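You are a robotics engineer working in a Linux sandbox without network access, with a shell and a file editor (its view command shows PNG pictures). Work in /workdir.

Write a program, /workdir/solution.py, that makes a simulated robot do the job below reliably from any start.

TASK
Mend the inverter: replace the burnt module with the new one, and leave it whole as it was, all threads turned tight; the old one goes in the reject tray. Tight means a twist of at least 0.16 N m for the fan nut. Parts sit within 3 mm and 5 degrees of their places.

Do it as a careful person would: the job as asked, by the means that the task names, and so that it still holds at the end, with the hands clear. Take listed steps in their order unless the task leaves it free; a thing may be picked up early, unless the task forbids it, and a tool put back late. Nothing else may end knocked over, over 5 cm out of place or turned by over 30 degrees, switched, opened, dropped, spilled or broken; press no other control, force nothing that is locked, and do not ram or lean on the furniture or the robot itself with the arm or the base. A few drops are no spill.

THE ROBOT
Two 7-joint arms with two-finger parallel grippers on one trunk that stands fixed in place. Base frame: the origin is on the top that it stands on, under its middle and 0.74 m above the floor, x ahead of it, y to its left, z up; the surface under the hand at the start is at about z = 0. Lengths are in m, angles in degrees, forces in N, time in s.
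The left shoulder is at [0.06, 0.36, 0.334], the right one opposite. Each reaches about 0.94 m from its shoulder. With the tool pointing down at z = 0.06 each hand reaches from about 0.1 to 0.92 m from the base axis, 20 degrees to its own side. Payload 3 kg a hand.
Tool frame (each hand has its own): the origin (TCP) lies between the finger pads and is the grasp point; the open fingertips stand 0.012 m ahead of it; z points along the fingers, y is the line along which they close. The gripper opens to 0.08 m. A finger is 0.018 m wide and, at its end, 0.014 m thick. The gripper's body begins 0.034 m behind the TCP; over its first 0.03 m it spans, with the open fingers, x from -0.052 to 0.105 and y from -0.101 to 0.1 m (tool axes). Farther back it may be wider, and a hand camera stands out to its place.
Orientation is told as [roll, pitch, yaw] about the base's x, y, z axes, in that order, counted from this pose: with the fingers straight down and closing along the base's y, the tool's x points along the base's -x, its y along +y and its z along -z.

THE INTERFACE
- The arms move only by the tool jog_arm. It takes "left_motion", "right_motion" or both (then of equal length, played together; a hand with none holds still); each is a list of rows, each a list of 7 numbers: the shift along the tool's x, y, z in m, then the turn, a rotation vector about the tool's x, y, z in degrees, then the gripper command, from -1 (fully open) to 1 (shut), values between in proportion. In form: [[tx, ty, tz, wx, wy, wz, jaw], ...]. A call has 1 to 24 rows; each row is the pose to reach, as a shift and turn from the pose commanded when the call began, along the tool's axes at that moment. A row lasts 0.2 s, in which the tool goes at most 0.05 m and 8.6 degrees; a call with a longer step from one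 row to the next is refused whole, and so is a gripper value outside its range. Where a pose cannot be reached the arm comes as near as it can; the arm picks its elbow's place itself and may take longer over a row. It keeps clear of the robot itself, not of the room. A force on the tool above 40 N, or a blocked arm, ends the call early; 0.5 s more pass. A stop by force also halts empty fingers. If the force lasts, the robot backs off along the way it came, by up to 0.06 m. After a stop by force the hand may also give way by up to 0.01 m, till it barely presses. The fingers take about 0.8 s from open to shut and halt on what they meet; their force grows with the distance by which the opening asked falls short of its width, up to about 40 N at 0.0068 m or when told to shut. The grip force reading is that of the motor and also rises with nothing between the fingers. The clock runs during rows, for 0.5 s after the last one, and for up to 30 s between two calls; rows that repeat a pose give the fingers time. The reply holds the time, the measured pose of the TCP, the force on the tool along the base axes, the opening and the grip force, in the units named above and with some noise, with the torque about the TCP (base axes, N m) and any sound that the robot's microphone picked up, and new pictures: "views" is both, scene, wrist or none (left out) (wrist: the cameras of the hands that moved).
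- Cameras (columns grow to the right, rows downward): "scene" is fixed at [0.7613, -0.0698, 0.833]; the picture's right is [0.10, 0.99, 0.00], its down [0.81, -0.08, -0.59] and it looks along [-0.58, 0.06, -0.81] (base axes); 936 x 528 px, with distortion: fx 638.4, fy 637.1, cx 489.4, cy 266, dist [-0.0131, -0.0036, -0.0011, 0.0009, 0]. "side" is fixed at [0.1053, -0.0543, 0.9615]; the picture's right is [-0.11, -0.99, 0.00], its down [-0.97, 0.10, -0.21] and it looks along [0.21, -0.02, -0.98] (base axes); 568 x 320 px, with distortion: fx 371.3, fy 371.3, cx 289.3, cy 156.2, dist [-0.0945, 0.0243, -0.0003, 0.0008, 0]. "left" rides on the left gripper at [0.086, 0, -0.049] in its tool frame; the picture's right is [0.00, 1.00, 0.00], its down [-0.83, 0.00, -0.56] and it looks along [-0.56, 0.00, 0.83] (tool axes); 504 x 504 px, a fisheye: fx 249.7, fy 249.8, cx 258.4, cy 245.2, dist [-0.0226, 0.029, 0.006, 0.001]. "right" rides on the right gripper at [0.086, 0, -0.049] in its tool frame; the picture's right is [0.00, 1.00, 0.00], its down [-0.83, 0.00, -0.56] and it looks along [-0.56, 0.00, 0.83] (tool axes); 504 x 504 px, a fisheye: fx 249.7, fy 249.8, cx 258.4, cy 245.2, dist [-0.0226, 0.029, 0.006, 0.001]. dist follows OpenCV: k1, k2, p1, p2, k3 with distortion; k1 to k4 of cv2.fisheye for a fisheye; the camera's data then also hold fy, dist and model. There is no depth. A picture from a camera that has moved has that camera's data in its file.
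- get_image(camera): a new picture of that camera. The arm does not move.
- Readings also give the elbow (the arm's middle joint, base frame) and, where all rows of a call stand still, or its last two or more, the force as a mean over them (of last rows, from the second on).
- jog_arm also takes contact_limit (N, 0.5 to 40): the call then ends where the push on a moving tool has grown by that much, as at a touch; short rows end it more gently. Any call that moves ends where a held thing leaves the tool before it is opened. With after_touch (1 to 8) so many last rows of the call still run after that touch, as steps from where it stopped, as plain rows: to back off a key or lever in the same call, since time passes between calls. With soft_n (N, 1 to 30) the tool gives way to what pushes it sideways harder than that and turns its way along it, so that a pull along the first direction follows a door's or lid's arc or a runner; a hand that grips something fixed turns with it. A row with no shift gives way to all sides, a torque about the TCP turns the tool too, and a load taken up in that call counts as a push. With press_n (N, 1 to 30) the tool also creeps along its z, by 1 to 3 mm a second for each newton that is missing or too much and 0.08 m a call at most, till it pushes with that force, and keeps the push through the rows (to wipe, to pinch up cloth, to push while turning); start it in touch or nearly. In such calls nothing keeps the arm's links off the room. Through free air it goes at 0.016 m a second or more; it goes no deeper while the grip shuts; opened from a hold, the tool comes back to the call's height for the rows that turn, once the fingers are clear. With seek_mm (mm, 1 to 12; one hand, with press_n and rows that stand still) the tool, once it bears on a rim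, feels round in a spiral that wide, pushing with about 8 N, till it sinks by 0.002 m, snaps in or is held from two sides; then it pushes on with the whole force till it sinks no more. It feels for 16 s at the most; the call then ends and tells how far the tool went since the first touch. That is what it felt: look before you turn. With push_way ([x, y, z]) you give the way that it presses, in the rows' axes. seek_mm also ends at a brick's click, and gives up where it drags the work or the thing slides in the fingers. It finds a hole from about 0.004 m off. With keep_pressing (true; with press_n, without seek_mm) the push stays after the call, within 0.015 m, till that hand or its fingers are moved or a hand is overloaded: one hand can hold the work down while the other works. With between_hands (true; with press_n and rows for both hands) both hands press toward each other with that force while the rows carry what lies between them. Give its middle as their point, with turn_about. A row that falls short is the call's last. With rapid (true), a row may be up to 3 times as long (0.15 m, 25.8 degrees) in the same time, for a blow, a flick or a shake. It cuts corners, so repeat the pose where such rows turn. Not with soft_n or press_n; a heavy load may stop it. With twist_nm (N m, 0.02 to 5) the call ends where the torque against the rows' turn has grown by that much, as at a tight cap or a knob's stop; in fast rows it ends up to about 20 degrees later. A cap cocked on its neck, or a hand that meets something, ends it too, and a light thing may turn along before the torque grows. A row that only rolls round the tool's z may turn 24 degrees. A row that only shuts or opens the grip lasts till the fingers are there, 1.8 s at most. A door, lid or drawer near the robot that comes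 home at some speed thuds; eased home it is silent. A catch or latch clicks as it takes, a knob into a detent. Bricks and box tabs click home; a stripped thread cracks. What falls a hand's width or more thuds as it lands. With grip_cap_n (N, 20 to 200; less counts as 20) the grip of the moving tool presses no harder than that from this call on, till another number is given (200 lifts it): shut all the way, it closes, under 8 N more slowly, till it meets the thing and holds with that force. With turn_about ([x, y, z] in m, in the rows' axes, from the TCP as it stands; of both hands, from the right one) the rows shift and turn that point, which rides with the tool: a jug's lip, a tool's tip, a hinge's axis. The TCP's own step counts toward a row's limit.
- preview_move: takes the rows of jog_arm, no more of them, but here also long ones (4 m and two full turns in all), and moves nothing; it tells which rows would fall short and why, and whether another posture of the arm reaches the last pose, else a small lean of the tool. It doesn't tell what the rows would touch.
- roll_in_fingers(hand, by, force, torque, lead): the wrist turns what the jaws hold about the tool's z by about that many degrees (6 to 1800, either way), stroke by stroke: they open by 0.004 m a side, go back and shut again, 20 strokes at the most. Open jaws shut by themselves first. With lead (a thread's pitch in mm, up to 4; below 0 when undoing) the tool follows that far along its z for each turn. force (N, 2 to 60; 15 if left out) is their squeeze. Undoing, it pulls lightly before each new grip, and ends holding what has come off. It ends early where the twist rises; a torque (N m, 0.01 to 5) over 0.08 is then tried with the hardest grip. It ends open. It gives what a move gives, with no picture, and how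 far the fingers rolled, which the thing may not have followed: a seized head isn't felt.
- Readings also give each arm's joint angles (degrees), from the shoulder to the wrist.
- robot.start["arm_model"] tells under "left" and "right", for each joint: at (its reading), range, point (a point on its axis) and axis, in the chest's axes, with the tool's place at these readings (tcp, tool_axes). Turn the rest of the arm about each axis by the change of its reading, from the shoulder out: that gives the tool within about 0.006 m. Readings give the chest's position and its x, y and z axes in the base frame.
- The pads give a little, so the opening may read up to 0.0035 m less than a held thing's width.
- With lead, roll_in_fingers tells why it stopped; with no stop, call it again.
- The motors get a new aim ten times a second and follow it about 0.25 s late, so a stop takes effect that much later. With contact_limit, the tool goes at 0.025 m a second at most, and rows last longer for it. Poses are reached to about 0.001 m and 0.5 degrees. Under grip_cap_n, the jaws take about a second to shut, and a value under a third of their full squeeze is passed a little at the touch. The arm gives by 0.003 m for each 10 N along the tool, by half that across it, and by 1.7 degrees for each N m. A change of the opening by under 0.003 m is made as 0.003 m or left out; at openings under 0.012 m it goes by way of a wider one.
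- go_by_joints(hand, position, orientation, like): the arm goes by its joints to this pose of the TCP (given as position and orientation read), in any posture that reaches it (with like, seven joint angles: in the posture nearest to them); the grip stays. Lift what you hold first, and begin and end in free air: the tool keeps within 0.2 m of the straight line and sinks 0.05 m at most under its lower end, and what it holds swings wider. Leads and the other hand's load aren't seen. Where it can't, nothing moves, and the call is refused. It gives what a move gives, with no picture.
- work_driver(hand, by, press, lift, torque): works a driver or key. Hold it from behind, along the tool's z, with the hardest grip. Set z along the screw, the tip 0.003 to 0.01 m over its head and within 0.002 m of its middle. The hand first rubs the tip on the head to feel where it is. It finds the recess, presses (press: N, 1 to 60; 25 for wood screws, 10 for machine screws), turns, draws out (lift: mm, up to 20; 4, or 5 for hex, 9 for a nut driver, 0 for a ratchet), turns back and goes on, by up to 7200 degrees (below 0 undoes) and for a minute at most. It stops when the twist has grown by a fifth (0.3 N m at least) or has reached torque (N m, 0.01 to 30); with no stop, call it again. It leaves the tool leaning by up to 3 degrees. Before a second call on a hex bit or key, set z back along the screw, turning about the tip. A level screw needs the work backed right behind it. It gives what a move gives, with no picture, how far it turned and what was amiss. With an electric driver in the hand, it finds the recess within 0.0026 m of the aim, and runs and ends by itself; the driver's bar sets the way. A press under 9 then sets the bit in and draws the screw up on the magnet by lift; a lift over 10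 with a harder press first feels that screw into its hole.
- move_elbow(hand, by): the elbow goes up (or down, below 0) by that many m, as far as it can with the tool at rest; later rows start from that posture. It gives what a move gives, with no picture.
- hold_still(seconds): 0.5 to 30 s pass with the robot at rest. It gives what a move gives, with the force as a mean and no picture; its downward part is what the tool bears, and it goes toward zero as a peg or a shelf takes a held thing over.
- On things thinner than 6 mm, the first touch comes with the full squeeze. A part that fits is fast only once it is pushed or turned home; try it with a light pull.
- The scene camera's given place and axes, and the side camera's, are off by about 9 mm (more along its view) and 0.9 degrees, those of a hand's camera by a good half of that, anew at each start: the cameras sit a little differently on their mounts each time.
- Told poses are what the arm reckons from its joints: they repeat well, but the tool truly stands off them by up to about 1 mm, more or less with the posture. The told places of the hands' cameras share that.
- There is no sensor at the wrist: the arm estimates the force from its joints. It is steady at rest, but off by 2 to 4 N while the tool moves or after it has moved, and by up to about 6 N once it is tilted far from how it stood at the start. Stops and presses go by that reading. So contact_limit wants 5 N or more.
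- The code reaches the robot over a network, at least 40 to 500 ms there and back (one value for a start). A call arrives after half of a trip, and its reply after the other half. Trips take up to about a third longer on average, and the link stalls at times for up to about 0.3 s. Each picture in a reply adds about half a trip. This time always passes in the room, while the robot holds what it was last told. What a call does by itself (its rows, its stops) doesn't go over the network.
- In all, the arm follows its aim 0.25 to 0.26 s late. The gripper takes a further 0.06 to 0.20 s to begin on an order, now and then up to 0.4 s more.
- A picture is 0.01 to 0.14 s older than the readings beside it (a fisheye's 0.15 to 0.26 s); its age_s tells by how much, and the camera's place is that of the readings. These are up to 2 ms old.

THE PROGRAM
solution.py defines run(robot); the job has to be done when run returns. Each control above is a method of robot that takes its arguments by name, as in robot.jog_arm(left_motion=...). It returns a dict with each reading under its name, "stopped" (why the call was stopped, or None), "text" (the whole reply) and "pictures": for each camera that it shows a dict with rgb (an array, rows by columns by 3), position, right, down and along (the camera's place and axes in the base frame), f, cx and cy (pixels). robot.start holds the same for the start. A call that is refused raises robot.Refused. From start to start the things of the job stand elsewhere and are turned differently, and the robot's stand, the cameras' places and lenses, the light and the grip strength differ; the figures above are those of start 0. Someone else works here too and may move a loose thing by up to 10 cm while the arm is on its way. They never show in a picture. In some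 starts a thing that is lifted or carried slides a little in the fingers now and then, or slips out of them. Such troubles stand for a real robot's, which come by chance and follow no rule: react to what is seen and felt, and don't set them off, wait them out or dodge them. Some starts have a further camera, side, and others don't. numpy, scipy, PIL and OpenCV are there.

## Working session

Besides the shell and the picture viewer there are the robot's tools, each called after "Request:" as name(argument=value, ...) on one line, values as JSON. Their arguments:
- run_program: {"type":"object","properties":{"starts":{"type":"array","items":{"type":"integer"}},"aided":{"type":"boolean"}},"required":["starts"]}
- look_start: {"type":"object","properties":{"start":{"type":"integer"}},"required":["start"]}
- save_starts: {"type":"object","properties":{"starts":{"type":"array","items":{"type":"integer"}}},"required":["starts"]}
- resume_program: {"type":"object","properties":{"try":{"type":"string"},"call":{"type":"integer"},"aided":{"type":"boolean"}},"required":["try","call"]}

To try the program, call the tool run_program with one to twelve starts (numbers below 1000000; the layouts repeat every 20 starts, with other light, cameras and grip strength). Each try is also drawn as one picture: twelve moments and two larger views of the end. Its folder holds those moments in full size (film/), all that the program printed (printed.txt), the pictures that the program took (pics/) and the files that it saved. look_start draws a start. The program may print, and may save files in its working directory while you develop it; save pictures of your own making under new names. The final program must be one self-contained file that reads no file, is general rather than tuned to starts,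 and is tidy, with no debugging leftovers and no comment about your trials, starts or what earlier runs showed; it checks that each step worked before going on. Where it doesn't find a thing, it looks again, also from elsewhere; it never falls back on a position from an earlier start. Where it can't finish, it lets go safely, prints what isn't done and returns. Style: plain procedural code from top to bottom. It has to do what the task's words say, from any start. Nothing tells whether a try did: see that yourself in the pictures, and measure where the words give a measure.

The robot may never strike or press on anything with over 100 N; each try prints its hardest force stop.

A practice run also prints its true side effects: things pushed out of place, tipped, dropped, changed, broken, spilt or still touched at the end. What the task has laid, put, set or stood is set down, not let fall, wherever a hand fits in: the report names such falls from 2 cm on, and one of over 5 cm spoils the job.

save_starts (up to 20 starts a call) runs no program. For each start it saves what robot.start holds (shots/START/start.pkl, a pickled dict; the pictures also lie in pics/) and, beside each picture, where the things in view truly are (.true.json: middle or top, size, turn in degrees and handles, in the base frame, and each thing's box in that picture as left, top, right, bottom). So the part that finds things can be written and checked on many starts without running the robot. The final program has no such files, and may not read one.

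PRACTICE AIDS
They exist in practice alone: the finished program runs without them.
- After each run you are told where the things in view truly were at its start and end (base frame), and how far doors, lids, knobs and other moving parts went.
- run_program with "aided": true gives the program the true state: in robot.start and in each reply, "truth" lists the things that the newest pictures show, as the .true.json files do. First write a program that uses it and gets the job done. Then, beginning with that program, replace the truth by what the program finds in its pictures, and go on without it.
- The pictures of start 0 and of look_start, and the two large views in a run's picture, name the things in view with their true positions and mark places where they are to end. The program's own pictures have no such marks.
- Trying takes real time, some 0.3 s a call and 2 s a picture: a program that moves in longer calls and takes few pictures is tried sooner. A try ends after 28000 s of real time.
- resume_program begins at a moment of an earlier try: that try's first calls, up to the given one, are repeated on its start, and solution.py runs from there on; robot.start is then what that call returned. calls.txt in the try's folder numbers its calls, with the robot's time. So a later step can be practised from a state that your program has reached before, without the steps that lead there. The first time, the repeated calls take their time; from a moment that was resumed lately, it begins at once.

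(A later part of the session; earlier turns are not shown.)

```bash
cd /workdir; ls; ls dev runs; cat dev/vis.py
```

```text
dev
pics
runs
shots
solution.py
start0
view
dev:
base0.py
base1.py
cal0.pkl
cal1.pkl
cam.py
dump.py
dv.py
ex1.py
ex10.py
ex11.py
ex12.py
ex13.py
ex14.py
ex15.py
ex16.py
ex17.py
ex2.py
ex3.py
ex4.py
ex5.py
ex6.py
ex7.py
ex8.py
ex9.py
kin.py
ld.py
logs.py
mont.py
t1.py
t2.py
t3.py
t4.py
t5.py
t6.py
vis.py

runs:
002_start0
003_start0
004_start0
004_start17
005_start0
006_start0
007_start0
008_start0
009_start1
009_start10
009_start12
009_start14
009_start16
009_start17
009_start2
009_start5
010_start0
011_start1
011_start10
011_start12
011_start14
011_start2
011_start5
012_start1
013_start1
014_start1
015_start1
016_start1
017_start1
018_start1
019_start1
020_start1
import cv2
import numpy as np
from scipy.optimize import least_squares
from scipy.spatial.transform import Rotation as Rot

X, Y, Z = np.eye(3)
NONE = np.zeros(3)
BRIGHT = np.array([0.58, 0.58, 0.58])
YELLOW = np.array([0.6, 0.35, -0.72])
GREEN = np.array([-0.75, 0.15, -0.64])
BLUE = np.array([-0.55, -0.3, 0.78])
GREY = np.array([0.8, 0.0, -0.6])
COPPER = np.array([0.95, 0.1, -0.3])
RED = np.array([0.6, -0.5, -0.62])


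def rz(degrees):
    return Rot.from_euler('z', degrees, degrees=True).as_matrix()


def line(a, b, colour, gap, face=Z, away=NONE):
    a, b = np.array(a, float), np.array(b, float)
    length = np.linalg.norm(b - a)
    count = max(1, round(length / gap))
    s = 0.08 + 0.84 * (np.arange(count)[:, None] + 0.5) / count
    return np.c_[a + (b - a) * s, np.tile(np.r_[(b - a) / length, colour, face, away], (count, 1))]


def frame(x, y, z, a, b, colour, gap):
    c = [(x - a, y - b, z), (x + a, y - b, z), (x + a, y + b, z), (x - a, y + b, z)]
    return np.vstack([line(c[i - 1], c[i], colour, gap) for i in range(4)])


def ring(x, y, z, radius, colour, count, lower=False):
    out = np.array([rz(360 * (i + 0.5) / count) @ X for i in range(count)])
    along, face = np.cross(Z, out), np.tile(Z, (count, 1))
    return np.c_[[x, y, z] + radius * out, along, np.tile(colour, (count, 1)), out if lower else face, 0 * out]


def outline(block, colour, gap):
    centre, half, sides = np.array(block[:3]), np.array(block[3:]), (X, Y, Z, -X, -Y, -Z)
    return np.vstack([line(centre + half * (f + g - np.cross(f, g)), centre + half * (f + g + np.cross(f, g)), colour, gap, f, g)
                      for f in sides for g in sides if f @ g == 0])


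def block(x, y, a, b, z0, z1):
    return [x, y, (z0 + z1) / 2, a, b, (z1 - z0) / 2]


def placed(blocks, pose):
    return [(pose[0] + pose[1] @ b[:3], pose[1], np.array(b[3:])) for b in blocks]


def finger_blocks(width):
    return [block(0, side * (width / 2 + y), a, b, z0, z1) for side in (-1, 1) for y, a, b, z0, z1 in
            ((0.0075, 0.0105, 0.0085, -0.008, 0.014), (0.014, 0.012, 0.012, -0.02, -0.004), (0.018, 0.014, 0.016, -0.036, -0.016))]


def camera(shot):
    mount = S['mount']
    return shot['p'] + mount[:3] @ shot['R'], Rot.from_rotvec(mount[3:]).as_matrix() @ shot['R']


def project(shot, points):
    eye, axes = camera(shot)
    q = (points - eye) @ axes.T
    r = np.maximum(np.hypot(q[..., 0], q[..., 1]), 1e-9)
    angle = np.arctan2(r, q[..., 2])
    return shot['c'] + shot['f'] * q[..., :2] * (angle * np.polyval(shot['k'], angle * angle) / r)[..., None]


def sample(image, uv):
    uv = uv.astype(np.float32)
    return cv2.remap(image, uv[..., 0], uv[..., 1], cv2.INTER_LINEAR)


def in_view(shot, uv):
    d = uv - shot['c']
    return (np.hypot(d[..., 0], d[..., 1]) < 268) & (uv[..., 1] < 424 - 0.00085 * d[..., 0] ** 2) & (uv.min(-1) > 6) & (uv[..., 0] < 497)


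def hidden(eye, points, boxes):
    out = np.zeros(len(points), bool)
    length = np.linalg.norm(points - eye, axis=1)
    for centre, axes, half in boxes:
        o, d = (eye - centre) @ axes, (points - eye) @ axes + 1e-12
        t0, t1 = (-half - o) / d, (half - o) / d
        enter, leave = np.minimum(t0, t1).max(1), np.maximum(t0, t1).min(1)
        out |= (np.minimum(leave, 1 - 0.0012 / length) - np.maximum(enter, 0)) * length > 0.0002
    return out


def match(shot, edges, pose, boxes, reach):
    eye = camera(shot)[0]
    P, along, face, away = (edges[:, k:k + 3] @ pose[1].T for k in (0, 3, 9, 12))
    P += pose[0]
    uv = project(shot, P)
    seen = (((eye - P) * face).sum(1) > 0) & (((eye - P) * away).sum(1) <= 0) & in_view(shot, uv)
    seen &= ~hidden(eye, P, boxes + shot['fingers'])
    if not seen.any():
        return np.zeros((0, 3)), np.zeros((0, 3)), np.zeros(0), seen
    P, uv, colour = P[seen], uv[seen], edges[seen, 6:9]
    t = project(shot, P + 0.0003 * along[seen]) - uv
    t /= np.maximum(np.linalg.norm(t, axis=1, keepdims=True), 1e-9)
    n = np.c_[t[:, 1], -t[:, 0]]
    s = np.arange(-reach - 1, reach + 1.01, 0.5)
    profile = sum(sample(shot['image'], (uv + k * t)[:, None] + s[:, None] * n[:, None]) for k in (-1, 0, 1)) / 3
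    step = np.einsum('nsc,nc->ns', profile[:, 2:] - profile[:, :-2], colour)
    a, b, c, s = step[:, :-2], step[:, 1:-1], step[:, 2:], s[2:-2]
    score = np.where((b >= a) & (b > c) & (b > 4), np.sqrt(np.abs(b)) * np.exp(-0.7 * (s / reach) ** 2), 0)
    best = np.arange(len(P)), score.argmax(1)
    offset = s[best[1]] + 0.25 * (a - c)[best] / np.minimum((a - 2 * b + c)[best], -1e-6)
    slope = np.stack([((project(shot, P + 1e-5 * axis) - uv) * n).sum(1) / 1e-5 for axis in (X, Y, Z)], 1)
    return P, slope, np.where(score[best] > 0, offset, 1e3), seen


def solve(J, offset, reach, moved, spread):
    x = np.zeros(len(spread))
    for _ in range(4):
        w = (offset < 99) / (1 + ((offset - J @ x) / (reach / 4)) ** 2)
        x = np.linalg.solve((J.T * w) @ J + np.diag(spread ** -2.0), (J.T * w) @ offset - moved / spread ** 2)
    return x


def fit(shots, model, pose, spread, others=(), reaches=(6, 4, 3, 2, 2)):
    spread = np.r_[spread[:3], np.radians(spread[3:])]
    moved = np.zeros(6)
    for reach in reaches:
        boxes = placed(model['blocks'], pose) + list(others)
        P, slope, offset, _ = map(np.concatenate, zip(*[match(s, model['edges'], pose, boxes, reach) for s in shots]))
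        J = np.c_[slope @ pose[1], np.cross(P - pose[0], slope) @ pose[1]]
        x = solve(J, offset, reach, moved, spread)
        moved += x
        pose = pose[0] + pose[1] @ x[:3], pose[1] @ Rot.from_rotvec(x[3:]).as_matrix()
    return pose, np.sum(np.abs(offset - J @ x) < 0.9) / max(len(offset), 0.2 * len(model['edges']))


def top_view(shot, low, size, z, pitch):
    x, y = np.meshgrid(low[0] + pitch * np.arange(size[0]), low[1] + pitch * np.arange(size[1]), indexing='ij')
    uv = project(shot, np.stack([x, y, np.full_like(x, z)], -1))
    return sample(shot['image'], uv), in_view(shot, uv)


def candidates(shot, model, centre, radius, count=5, turns=None):
    edges = model['edges'][model['edges'][:, 11] > 0.9]
    edges = edges[np.random.default_rng(0).permutation(len(edges))[:120]]
    extent = np.hypot(edges[:, 0], edges[:, 1]).max()
    pad, n = int(extent / 0.002) + 2, int(radius / 0.001)
    low, size = centre[:2] - radius - 0.002 * pad, 2 * (n + 2 * pad)
    views, maps = {}, {}

    def response(level, colour, sector):
        if level not in views:
            views[level] = top_view(shot, low, (size, size), centre[2] + 0.004 * level, 0.001)
        if (level, colour) not in maps:
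            shade = cv2.GaussianBlur(views[level][0] @ np.float32(colour), (0, 0), 0.7)
            gx, gy = np.gradient(shade)
            steep = np.hypot(gx, gy) + 1e-6
            strength = 255 * views[level][1] * steep / (steep + 3)
            maps[level, colour] = [cv2.dilate((strength * np.clip(5 * (gx * np.cos(a) + gy * np.sin(a)) / steep - 4, 0, 1)).astype(np.uint8),
                                              np.ones((3, 3)))[::2, ::2].copy() for a in np.arange(16) * np.pi / 8]
        return maps[level, colour][sector]

    best, turn = np.zeros((n, n), np.uint16), np.zeros((n, n))
    for yaw in np.arange(0, model['period'], np.degrees(0.003 / extent)) if turns is None else turns:
        P, inward = edges[:, :3] @ rz(yaw).T, np.cross(Z, edges[:, 3:6]) @ rz(yaw).T
        cells = np.round(P[:, :2] / 0.002).astype(int) + pad
        sectors = np.round(np.arctan2(inward[:, 1], inward[:, 0]) * 8 / np.pi).astype(int) % 16
        total = np.zeros((n, n), np.uint16)
        for (i, j), sector, edge in zip(cells, sectors, edges):
            total += response(round(edge[2] / 0.004), tuple(edge[6:9]), sector)[i:i + n, j:j + n]
        turn[total > best] = yaw
        best = np.maximum(best, total)
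    found = []
    for _ in range(count):
        i, j = np.unravel_index(best.argmax(), best.shape)
        found.append((np.r_[centre[:2] - radius + 0.002 * np.array([i, j]), centre[2]], rz(turn[i, j])))
        best[max(0, i - 2):i + 3, max(0, j - 2):j + 3] = 0
    return found


STUD = 0.062
FINS = [side * (0.0078 + 0.00542 * k) for side in (-1, 1) for k in range(4)]
PLATE, FAN = block(0, 0, 0.025, 0.074, -0.009, -0.006), block(0, 0, 0.025, 0.025, -0.006, 0.009)
CASE, TUB = block(0, 0, 0.018, 0.025, -0.01, 0.009), block(0, 0, 0.0647, 0.054, -0.015, 0.015)
CHASSIS = {'period': 360,
           'edges': np.vstack([frame(0.018, 0, 0.0214, 0.0799, 0.0998, GREY, 0.009), frame(0.018, 0, 0.022, 0.075, 0.095, GREEN, 0.009)]
                              + [frame(x, y, 0.0226, a, b, -Y, 0.005) for x, y, a, b in
                                 ((-0.04, 0.07, 0.0042, 0.0071), (-0.042, -0.068, 0.0052, 0.0052), (0.048, 0.02, 0.0032, 0.0062))]
                              + [ring(0.072, y, 0.0517, 0.00985, BRIGHT, 16) for y in (-0.068, -0.038, -0.008)]),
           'blocks': [block(0.018, 0, 0.08, 0.1, 0.008, 0.021), block(0.072, -0.038, 0.012, 0.042, 0.02, 0.0515), block(0.072, 0.06, 0.009, 0.025, 0.02, 0.057),
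                      block(0.072, 0.06, 0.02, 0.017, 0.02, 0.048), block(-0.051, 0, 0.006, 0.04, 0.02, 0.034), block(0, 0, 0.021, 0.028, 0.02, 0.031),
                      block(0, STUD, 0.0025, 0.0025, 0.02, 0.085), block(0, -STUD, 0.0025, 0.0025, 0.02, 0.085)]}
NUT = {'period': 1,
       'edges': np.vstack([ring(0, 0, 0.007, 0.01183, YELLOW, 24), ring(0, 0, 0.007, 0.0025, -YELLOW, 8), ring(0, 0, -0.007, 0.01183, YELLOW * -1, 24, True)]),
       'blocks': [block(0, 0, a, b, -0.007, 0.007) for a, b in ((0.0083, 0.0083), (0.011, 0.0044), (0.0044, 0.011))]}
BRACKET = {'period': 180,
           'edges': np.vstack([outline(PLATE, BLUE, 0.007), outline(FAN, -BRIGHT, 0.007), ring(0, 0, 0.0082, 0.00815, BRIGHT, 16)]
                              + [ring(0, y, -0.006, 0.003, -BLUE, 12) for y in (-STUD, STUD)]),
           'blocks': [PLATE, block(0, 0, 0.025, 0.025, -0.006, 0.008)]}
SINK = {'period': 180,
        'edges': np.vstack([frame(x, 0, 0.015, 0.001, 0.074, BRIGHT, 0.018) for x in FINS] + [ring(0, y, -0.009, 0.0032, -BRIGHT, 12) for y in (-STUD, STUD)]
                           + [line((s * 0.007, s * 0.074, -0.009), (-s * 0.007, s * 0.074, -0.009), BRIGHT, 0.0033) for s in (-1, 1)]),
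        'blocks': [block(x, 0, 0.001, 0.074, -0.015, 0.0148) for x in FINS] + [block(0, 0, 0.025, 0.074, -0.015, -0.009)]}
MODULE = {'period': 180, 'edges': np.vstack([outline(CASE, -BRIGHT, 0.0045), frame(0, 0, 0.0097, 0.0142, 0.0212, COPPER, 0.0045)]), 'blocks': [CASE]}
TRAY = {'period': 180, 'edges': outline(TUB, RED, 0.008), 'blocks': [TUB]}
S = {'mount': np.zeros(6)}
```

```bash
cd /workdir; cat dev/dv.py dev/t6.py dev/ld.py dev/dump.py dev/base1.py dev/logs.py
```

```text
import sys; sys.path.insert(0,'/workdir/dev')
import vis
from vis import *
from ld import *
CAM = np.array([0.086, 0, -0.049])
cal=pickle.load(open('/workdir/dev/cal1.pkl','rb'))
def shot(l):
    pic=l['pic']; p=np.array(l['last']['left_position']); R=ori(*l['last']['left_orientation']); w=l['last']['left_gripper_width']
    return {'rgb': pic['rgb'], 'image': cv2.GaussianBlur(pic['rgb'].astype(np.float32), (0, 0), 0.7), 'p': p+R@CAM,
            'R': Rot.from_matrix(np.array([pic['right'], pic['down'], pic['along']], float)).as_matrix(),
            'f': np.array([pic['f'], pic['fy']]), 'c': np.array([pic['cx'], pic['cy']]), 'k': np.r_[np.array(pic['dist'])[::-1], 1], 'fingers': placed(finger_blocks(w),(p,R)), 'tcp':(p,R)}
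def truth(L, name):
    for l in L:
        for t in l['r'].get('truth', []):
            if t['name']==name and 'centre' in t: return t
def tpose(t): return np.array(t['centre'],float), rz(t['yaw']+90)
def draw(s, model, pose, others=(), k=2.0, box=None, size=None):
    P,_,off,_=match(s,model['edges'],pose,placed(model['blocks'],pose)+list(others),2)
    uv=project(s,P); im=s['rgb']
    if size:
        c=project(s,pose[0][None])[0]; x0,y0=np.clip(c-size/2,0,504-size).astype(int); box=(x0,y0,x0+size,y0+size)
    box=box or (0,0,504,504)
    im=cv2.resize(im[box[1]:box[3],box[0]:box[2]],None,fx=k,fy=k,interpolation=cv2.INTER_CUBIC)
    for p,o in zip(uv,off): cv2.circle(im,tuple(np.round((p-box[:2]+.5)*k-.5).astype(int).tolist()),1,(0,255,0) if abs(o)<.9 else (255,0,0),-1)
    return im
def save(ims, cols, out='view/a.png'):
    ims=list(ims)
    while len(ims)%cols: ims.append(ims[0]*0)
    cv2.imwrite('/workdir/'+out,np.vstack([np.hstack(ims[i:i+cols]) for i in range(0,len(ims),cols)])[:,:,::-1])
def dims_fit(build, D, views, spread, reaches=(5,4,3,2,2,2)):
    names=list(D); d=np.array([D[n] for n in names])*1e-3; poses=[v[2] for v in views]
    for reach in reaches:
        m=build(**dict(zip(names,d))); dE=[(build(**dict(zip(names,d+1e-6*e)))['edges'][:,:3]-m['edges'][:,:3])/1e-6 for e in np.eye(len(d))]
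        A=np.eye(len(d))*1e5; b=np.zeros(len(d)); qs=[]
        for i,(st,s,p0) in enumerate(views):
            S['mount']=cal[st][0]; poses[i],q=fit([s],m,p0 if reach>3 else (np.r_[poses[i][0][:2],p0[0][2]],poses[i][1]),spread,reaches=(reach,reach)); qs.append(q); pose=poses[i]
            P,sl,off,seen=match(s,m['edges'],pose,placed(m['blocks'],pose),reach); w=(off<99)/(1+(off/(reach/3))**2)
            Jp=np.c_[sl@pose[1],np.cross(P-pose[0],sl)@pose[1]]; Jd=np.stack([(sl@pose[1]*e[seen]).sum(1) for e in dE],1)
            H=(Jp.T*w)@Jp+np.diag(np.r_[spread[:3],np.radians(spread[3:])]**-2.); B=(Jp.T*w)@Jd
            A+=(Jd.T*w)@Jd-B.T@np.linalg.solve(H,B); b+=(Jd.T*w)@off-B.T@np.linalg.solve(H,(Jp.T*w)@off)
        d=d+np.linalg.solve(A,b)
    print({n:round(v*1e3,2) for n,v in zip(names,d.tolist())}, 'q',np.round(qs,2).tolist())
    return m,poses
from dv import *
import time
def shifted(m,d):
    e=m['edges'].copy(); e[:,:3]+=d
    return e,[list(np.array(b[:3])+d)+b[3:] for b in m['blocks']]
pp=[(CHASSIS['edges'],CHASSIS['blocks']),shifted(BRACKET,[0,0,.084]),shifted(NUT,[0,STUD,.085]),shifted(NUT,[0,-STUD,.085])]
WHOLE={'period':360,'edges':np.vstack([p[0] for p in pp]),'blocks':sum([p[1] for p in pp],[])+[block(0,0,.025,.074,.03,.075)]}
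ims=[]
for st in (1,2,5,10,12,14,16,17):
    L=loadall('009_start%d'%st,'over'); s=shot(L[0]); S['mount']=np.zeros(6); out=[]
    for name,m,z in (('inverter chassis',CHASSIS,0),('reject tray',TRAY,.023),('new module',MODULE,.018)):
        t0=time.time(); C=candidates(s,m,np.array([.3,-.1,z]),.4); t1=time.time()
        F=sorted([fit([s],m,c,np.array([.01,.01,.005,2,2,5]),reaches=(4,3,2,2)) for c in C],key=lambda f:-f[1])
        t=truth(L,name); tp=np.array(t['centre'][:2])-([.018,0] if m is CHASSIS else 0) if t else 0
        out.append('%s %.1fs %s'%(name[-4:],t1-t0,[(int(np.linalg.norm(f[0][0][:2]-tp)*1e3),round(float(f[1]),2)) for f in F]))
        if m is CHASSIS: ch=F[0][0]
    print(st,*out)
    L=loadall('009_start%d'%st,'cal'); marks=np.array([[x,y,z] for x in (-.06,.06) for y in (-.06,.06) for z in (.02,.09)]); V=[]; qs=[]
    for l in L:
        s=shot(l); C=candidates(s,CHASSIS,np.r_[ch[0][:2],0],.03,2,np.degrees(np.arctan2(ch[1][1,0],ch[1][0,0]))+np.array([-2,0,2]))
        pose,q=max([fit([s],WHOLE,c,np.array([.01,.01,.01,2,2,5]),reaches=(10,7,5,3,2,2)) for c in C],key=lambda f:f[1]); qs.append(q)
        V.append((s,(pose[0]+marks@pose[1].T-s['p'])@s['R'].T))
    for idx in ([0,2,5],[0,1,2,4,5],range(10)):
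        def err(x):
            S['mount']=x[:6]
            return np.concatenate([(camera(V[i][0])[0]+V[i][1]@camera(V[i][0])[1]-np.r_[x[6:8],0]-marks@rz(x[8]).T).ravel() for i in idx]+[x[3:6]*.03])
        r=least_squares(err,np.r_[np.zeros(6),ch[0][:2],0]); d=r.x[:6]-cal[st][0]
        print('    dmount',(d[:3]*1e3).round(2),np.degrees(d[3:]).round(2),'pose',((r.x[6:8]-cal[st][1][:2])*1e3).round(2),r.x[8].round(2),'rms %.2f'%(np.sqrt(np.mean(r.fun**2))*1e3))
    print('    q',np.round(qs,2))
import pickle, glob, numpy as np
from scipy.spatial.transform import Rotation as Rot
DOWN = np.diag([-1.0, 1.0, -1.0])
def ori(roll=0.0, pitch=0.0, yaw=0.0):
    return Rot.from_euler('xyz', [roll, pitch, yaw], degrees=True).as_matrix() @ DOWN
def loadall(run, tag=''):
    return [pickle.load(open(f, 'rb')) for f in sorted(glob.glob(f'/workdir/runs/{run}/s*_{tag}*.pkl'))]
import sys, numpy as np, cv2
sys.path.insert(0,'/workdir/dev')
from ld import *
run, tag, out, cols = sys.argv[1], sys.argv[2], sys.argv[3], int(sys.argv[4])
L = loadall(run, tag if tag!='-' else '')
if len(sys.argv)>5: L=[L[int(i)] for i in sys.argv[5].split(',')]
ims=[l['pic']['rgb'] for l in L]
while len(ims)%cols: ims.append(ims[0]*0)
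W=np.vstack([np.hstack(ims[i:i+cols]) for i in range(0,len(ims),cols)])
cv2.imwrite(out,W[:,:,::-1])
import numpy as np, cv2, json, pickle
from scipy.spatial.transform import Rotation as Rot

DOWN = np.diag([-1.0, 1.0, -1.0])
S = {}
class Trouble(Exception): pass

def ori(roll=0.0, pitch=0.0, yaw=0.0):
    return Rot.from_euler('xyz', [roll, pitch, yaw], degrees=True).as_matrix() @ DOWN
def rz(a):
    return Rot.from_euler('z', a, degrees=True).as_matrix()
def pose(h='left'):
    r = S['last']
    return np.array(r[h + '_position'], float), ori(*r[h + '_orientation'])
def jaw_of(w):
    return float(np.clip(1 - 2 * w / 0.08, -1, 1))
def init(robot):
    S['robot'] = robot
    S['last'] = robot.start
    S['aim'] = {h: pose(h) for h in ('left', 'right')}
    S['jaw'] = {h: (1.0 if robot.start[h + '_gripper_force'] > 8 else jaw_of(robot.start[h + '_gripper_width'])) for h in ('left', 'right')}
def split(p, R):
    q = Rot.from_matrix(R @ DOWN).as_quat()
    yaw = np.degrees(2 * np.arctan2(q[2], q[3]))
    mid = np.degrees(np.arctan2(p[1] - 0.36, p[0] - 0.06)) - 45
    yaw = (yaw - mid + 180) % 360 - 180 + mid
    return yaw, Rot.from_matrix(rz(-yaw) @ R @ DOWN).as_rotvec()
def way_to(p0, Ra, p, R, step, turn, h='left'):
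    (y0, t0), (y1, t1) = split(p0, Ra), split(p, R)
    if h != 'left': y1 = y0 + (y1 - y0 + 180) % 360 - 180
    ang = np.hypot(y1 - y0, np.degrees(np.linalg.norm(t1 - t0)))
    n = int(max(1, np.ceil(np.linalg.norm(p - p0) / step), np.ceil(ang / turn)))
    return [(p0 + (p - p0) * s, rz(y0 + (y1 - y0) * s) @ Rot.from_rotvec(t0 + (t1 - t0) * s).as_matrix() @ DOWN) for s in np.arange(1, n + 1) / n]
def rows_of(way, h='left'):
    pc, Rc = S['aim'][h]
    return [[float(v) for v in np.r_[Rc.T @ (q - pc), Rot.from_matrix(Rc.T @ Q).as_rotvec(degrees=True), S['jaw'][h]]] for q, Q in way]
def move(p=None, R=None, jaw=None, step=0.04, turn=7.5, hold=0, h='left', loaded=False, **kw):
    p0, Ra = S['aim'][h]
    p = p0 if p is None else np.array(p, float)
    R = Ra if R is None else R
    if jaw is not None: S['jaw'][h] = jaw
    way = way_to(p0, Ra, p, R, step, turn, h)
    way += [way[-1]] * hold
    while way:
        part, way = way[:24], way[24:]
        r = S['last'] = S['robot'].jog_arm(**{h + '_motion': rows_of(part, h)}, **kw)
        q, Q = pose(h)
        if 'press_n' in kw or 'soft_n' in kw:
            S['aim'][h] = (q, Q); return r
        if r['stopped']:
            d = (p - p0) / max(1e-9, np.linalg.norm(p - p0))
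            if 'contact_limit' in kw and 'as was asked' in r['stopped']:
                S['aim'][h] = (p0 + d * ((q - p0) @ d), R); return r
            print(r['text']); raise Trouble(r['stopped'])
        S['aim'][h] = part[-1]
        if not loaded and np.linalg.norm(q - part[-1][0]) > 0.005:
            print(r['text']); raise Trouble('fell short')
    if not loaded and 'contact_limit' not in kw and np.linalg.norm(p - p0) > 0.01:
        S['aim'][h] = (p + 0.3 * (q - p), R)
    return r
def rows_call(rows, h='left', **kw):
    pc, Rc = S['aim'][h]
    r = S['last'] = S['robot'].jog_arm(**{h + '_motion': [[float(v) for v in row] for row in rows]}, **kw)
    S['jaw'][h] = rows[-1][6]
    if r['stopped'] or 'press_n' in kw or 'soft_n' in kw:
        S['aim'][h] = pose(h)
    else:
        S['aim'][h] = (pc + Rc @ np.array(rows[-1][:3]), Rc @ Rot.from_rotvec(rows[-1][3:6], degrees=True).as_matrix())
    return r
def spin(deg, jaw, dz=0.0, each=23.5):
    n = int(np.ceil(abs(deg) / each))
    return [[0, 0, dz, 0, 0, deg * (i + 1) / n, jaw] for i in range(n)]
def grip(jaw, h='left', **kw):
    return rows_call([[0, 0, 0, 0, 0, 0, jaw]], h, **kw)
def short(tag, h='left'):
    r = S['last']
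    d = (np.array(r[h + '_position']) - S['aim'][h][0]) * 1000
    print(tag, 't=%.1f' % r['time_s'], r[h + '_position'], 'd', d.round(1), r[h + '_orientation'], 'F', r[h + '_force'], 'T', r[h + '_ft_torque'][2], 'w', r[h + '_gripper_width'], r[h + '_gripper_force'], np.round(r[h + '_joint angles']).astype(int).tolist(), 'STOP' if r['stopped'] else '', [l[:150] for l in r['text'].split('\n') if not l.startswith(('left', 'right', 'chest', 'time_s', 'stopped in'))] or '')
N = [0]
def snap(tag='', h='left'):
    r = S['robot'].get_image(camera=h)
    N[0] += 1
    with open('s%03d_%s.pkl' % (N[0], tag), 'wb') as f: pickle.dump({'pic': r['pictures'][h], 'last': {k: v for k, v in S['last'].items() if k != 'pictures'}, 'r': {k: v for k, v in r.items() if k != 'pictures'}}, f)
    return r
def tr(r, name):
    print('   truth', [(t['name'], t.get('centre'), t['yaw'], t.get('tilt')) for t in r.get('truth', []) if any(n in t['name'] for n in name.split())])
def down(z, limit=5, h='left'):
    p = S['aim'][h][0]
    return move([p[0], p[1], z], contact_limit=limit, step=0.002, h=h)
def up(z, h='left', **kw):
    p = S['aim'][h][0]
    return move([p[0], p[1], z], h=h, **kw)
CAM = np.array([0.086, 0, -0.049])
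CAMDIR = np.array([-0.56, 0, 0.83]) / np.hypot(0.56, 0.83)
def view_pose(target, dist, R):
    return np.array(target) - R @ CAMDIR * dist - R @ CAM
def posture(p, R):
    q1 = -np.degrees(np.arctan2(p[1] - 0.36, p[0] - 0.06))
    return [float(q1), 10.0, 0.0, 145.0, 0.0, 25.0, float(split(p, R)[0] + q1)]
def goj(p, R):
    p = np.array(p, float)
    e = Rot.from_matrix(R @ DOWN).as_euler('xyz', degrees=True)
    S['last'] = S['robot'].go_by_joints(hand='left', position=[float(v) for v in p], orientation=[float(v) for v in e], like=posture(p, R))
    S['aim']['left'] = (p, R)
def preview(poses):
    r = S['robot'].preview_move(left_motion=rows_of(poses))
    print('   preview', [l[:300] for l in r['text'].split('\n') if not l.startswith(('left_', 'right_', 'chest', 'time_s'))], [k for k in r if not k.startswith(('left_', 'right_', 'chest'))])

LOG = []
def log(tag):
    r = S['last']; h = 'left'
    d = (np.array(r[h + '_position']) - S['aim'][h][0]) * 1000
    extra = [l[:200] for l in r['text'].split('\n') if not l.startswith(('left', 'right', 'chest', 'time_s', 'stopped in'))]
    s = '%s t=%.1f %s d%s %s F%s T%s w%s %s %s %s' % (tag, r['time_s'], r[h + '_position'], d.round(1).tolist(), r[h + '_orientation'], r[h + '_force'], r[h + '_ft_torque'][2], r[h + '_gripper_width'], r[h + '_gripper_force'], str(np.round(r[h + '_joint angles']).astype(int).tolist()).replace(' ', '') + (' STOP' if r['stopped'] else ''), extra or '')
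    with open('log.txt', 'a') as f: f.write(s + '\n')
def logt(r, name):
    with open('log.txt', 'a') as f: f.write('   truth %s\n' % [(t['name'], t.get('centre'), t['yaw'], t.get('tilt')) for t in r.get('truth', []) if any(n in t['name'] for n in name.split())])
def find(r, name, near=None):
    c = [t for t in r['truth'] if t['name'] == name and 'centre' in t]
    if near is not None: c.sort(key=lambda t: np.hypot(t['centre'][0] - near[0], t['centre'][1] - near[1]))
    return c[0]
```

```bash
cd /workdir; cat dev/ex9.py; echo ------; cat dev/ex13.py; echo -----; cat dev/kin.py
```

```text
LOG = []
def log(tag):
    r = S['last']; h = 'left'
    d = (np.array(r[h + '_position']) - S['aim'][h][0]) * 1000
    extra = [l[:200] for l in r['text'].split('\n') if not l.startswith(('left', 'right', 'chest', 'time_s', 'stopped in'))]
    s = '%s t=%.1f %s d%s %s F%s T%s w%s %s %s %s' % (tag, r['time_s'], r[h + '_position'], d.round(1).tolist(), r[h + '_orientation'], r[h + '_force'], r[h + '_ft_torque'][2], r[h + '_gripper_width'], r[h + '_gripper_force'], 'STOP' if r['stopped'] else '', extra or '')
    with open('log.txt', 'a') as f: f.write(s + '\n')
def logt(r, name):
    with open('log.txt', 'a') as f: f.write('   truth %s\n' % [(t['name'], t.get('centre'), t['yaw'], t.get('tilt')) for t in r.get('truth', []) if any(n in t['name'] for n in name.split())])
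def find(r, name, near=None):
    c = [t for t in r['truth'] if t['name'] == name and 'centre' in t]
    if near is not None: c.sort(key=lambda t: np.hypot(t['centre'][0] - near[0], t['centre'][1] - near[1]))
    return c[0]
def undo(x, y, slot):
    az = np.degrees(np.arctan2(y - 0.36, x - 0.06))
    y0 = az - 45 - 140
    move([x, y, 0.135], ori(0, 0, -90), jaw=jaw_of(0.036), hold=1); snap('nut')
    move([x, y, 0.115], ori(0, 0, y0), hold=1); r = snap('nut'); logt(r, 'nut')
    z = 0.0925
    up(z, step=0.01)
    for k in range(11):
        grip(1)
        rows_call(spin(-280, 1, dz=-0.0003)); z += 0.0006; log('stroke%d' % k)
        if k >= 6:
            up(S['aim']['left'][0][2] + 0.003, hold=1, loaded=True); log('pull')
            if S['aim']['left'][0][2] - pose()[0][2] < 0.0012: break
            up(z, loaded=True)
        grip(jaw_of(0.034))
        rows_call(spin(280, jaw_of(0.034)))
        move([x, y, z])
    up(0.125, hold=1); logt(snap('nutheld'), 'nut')
    move([x, y, 0.125], ori(0, 0, -90), turn=8)
    move([slot[0], slot[1], 0.125]); up(0.032); down(0.015); log('nut down'); grip(jaw_of(0.04)); up(0.07, hold=1); logt(snap('nutmat'), 'nut'); up(0.135)
def run(robot):
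    init(robot)
    T = {t['name']: t for t in robot.start['truth'] if 'centre' in t}
    cx, cy = T['fan bracket']['centre'][:2]
    D = ori(0, 0, -90)
    p = pose('right')[0]
    move([p[0] - 0.05, min(p[1], -0.3), 0.40], h='right'); move([0.30, -0.62, 0.40], h='right')
    up(0.36)
    goj([cx, cy, 0.17], D); move(hold=1); snap('all')
    xs = 0.37 if cx < 0.3 else 0.39
    undo(cx, cy + 0.062, (xs, cy + 0.33))
    undo(cx, cy - 0.062, (xs, cy + 0.29))
    def fetch(name, zg, slot, zdown, tag):
        move([cx, cy, 0.15], D, jaw=jaw_of(0.066), hold=1); t = find(snap(tag + 'on'), name)
        move([t['centre'][0], t['centre'][1], 0.125], hold=1); snap(tag + 'on')
        up(zg, step=0.01); grip(1); log(tag); snap(tag + 'grip')
        up(zg + 0.015, step=0.005); up(0.14, step=0.01, hold=1); log('lifted'); logt(snap(tag + 'held'), name)
        move([slot[0], slot[1], 0.14]); up(zdown + 0.01, hold=1); logt(snap(tag + 'held'), name); down(zdown - 0.006); log('down'); grip(jaw_of(0.066)); up(0.08, hold=1); logt(snap(tag + 'mat'), name); up(0.15, hold=1); snap(tag + 'mat')
    fetch('fan bracket', 0.0925, (cx + 0.1, cy - 0.19), 0.025, 'bracket')
    fetch('finned heat sink', 0.072, (xs - 0.01, cy + 0.19), 0.0344, 'sink')
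    move([cx, cy, 0.15], D, jaw=jaw_of(0.05), hold=1); t = find(snap('burnt'), 'burnt module')
    move([t['centre'][0], t['centre'][1], 0.10], hold=1); snap('burnt')
    up(0.07, hold=1); snap('burnt')
    up(0.049, step=0.01); grip(1); log('burnt'); snap('burntgrip')
    up(0.06, step=0.002, loaded=True); log('pulled'); up(0.13, hold=1); logt(snap('burntheld'), 'burnt chassis')
    t = find(robot.start, 'reject tray') if 'reject tray' in T else {'centre': [cx - 0.017, cy - 0.315]}
    move([t['centre'][0], t['centre'][1] + 0.01, 0.13], hold=1); logt(snap('tray'), 'tray burnt')
    up(0.045); down(0.028); log('in tray'); grip(jaw_of(0.05)); up(0.13, hold=1); logt(snap('tray'), 'tray burnt')
    move([cx, cy, 0.15], hold=1); snap('socket')
    up(0.10, hold=1); snap('socket')
    up(0.07, hold=1); logt(snap('socket'), 'chassis new')
    up(0.13)
    print('done', S['last']['time_s'])
------
def runs_down(x, y, R0, n):
    z = 0.0965
    move([x, y, z], loaded=True, hold=1); log('pressed')
    for k in range(n):
        if k: grip(1)
        r = rows_call(spin(280, 1, dz=0.0005)); log('stroke%d' % k)
        z -= 0.0006
        grip(jaw_of(0.034))
        rows_call(spin(-280, jaw_of(0.034)))
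        move([x, y, z + 0.0005], R0)
    logt(robot.get_image(camera='left'), 'nut chassis sink')
def run(rb):
    global robot
    robot = rb
    init(robot)
    D = ori(0, 0, -90)
    x, y = 0.3535, 0.0063
    az = np.degrees(np.arctan2(y - 0.36, x - 0.06))
    R0 = ori(0, 0, az - 45 + 140)
    log('before'); goj([x, y, 0.16], D); log('goj'); move([x, y, 0.105], R0, hold=1); down(0.09); log('touch')
    runs_down(x, y, R0, 7)
    move([x, y, 0.0925], ori(0, 0, -90), hold=1)
    r = S['last'] = robot.roll_in_fingers(hand='left', by=480, torque=0.25, lead=0.8); log('roll')
    print(r['text'])
    logt(robot.get_image(camera='left'), 'nut chassis sink')
-----
import numpy as np, pickle
from scipy.spatial.transform import Rotation as Rot
d = pickle.load(open('/workdir/shots/0/start.pkl', 'rb'))
AM = d['arm_model']; CH = np.array([0, 0, 0.334])
R0 = np.diag([-1.0, 1.0, -1.0])
def ori(roll=0.0, pitch=0.0, yaw=0.0):
    return Rot.from_euler('xyz', [roll, pitch, yaw], degrees=True).as_matrix() @ R0
def fk(h, q):
    m = AM[h]; R = np.eye(3); t = CH.copy(); P = []; A = []
    for i in range(7):
        p = np.array(m['point'][i]); a = np.array(m['axis'][i]); a = a / np.linalg.norm(a)
        P.append(R @ p + t); A.append(R @ a)
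        Q = Rot.from_rotvec(a * np.radians(q[i] - m['at'][i])).as_matrix()
        t = t + R @ (p - Q @ p); R = R @ Q
    return R @ np.array(m['tcp']) + t, R @ np.array(m['tool_axes']).T, np.array(P), np.array(A)
def ik(h, p, Rt, q, fix=None):
    q = np.array(q, float)
    for _ in range(60):
        x, R, P, A = fk(h, q)
        e = np.r_[p - x, Rot.from_matrix(Rt @ R.T).as_rotvec()]
        J = np.vstack([np.cross(A, x - P).T, A.T])
        if fix is not None: J[:, fix] = 0
        dq = J.T @ np.linalg.solve(J @ J.T + 1e-5 * np.eye(6), e)
        q += np.degrees(dq) * min(1, 0.3 / max(1e-9, np.abs(dq).max()))
        if np.linalg.norm(e) < 1e-5: break
    return q, np.linalg.norm(e)
if __name__ == '__main__':
    for h, pts in (('right', [([0.3, -0.27, 0.035], 45), ([0.237, -0.37, 0.035], 45), ([0.26, -0.37, 0.035], 90), ([0.272, -0.095, 0.035], -19), ([0.13, -0.222, 0.03], -23), ([0.113, -0.096, 0.03], -17), ([0.254, 0.045, 0.049], 90)]), ('left', [([0.254, 0.107, 0.09], -90), ([0.244, 0.245, 0.035], -90), ([0.13, -0.222, 0.03], -23)])):
        for p, yaw in pts:
            for q3 in (0, 40, -40):
                s = np.array(AM[h]['at']); s[2] = q3; s[1] = 10
                az = np.degrees(np.arctan2(p[1] - AM[h]['point'][0][1], p[0] - 0.06))
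                s[0] = (az if h == 'right' else -az) - q3
                q, e = ik(h, np.array(p), ori(0, 0, yaw), s, fix=2)
                print(h, p, yaw, q.round(0), '%.4f' % e, fk(h, q)[2][3].round(3))
```

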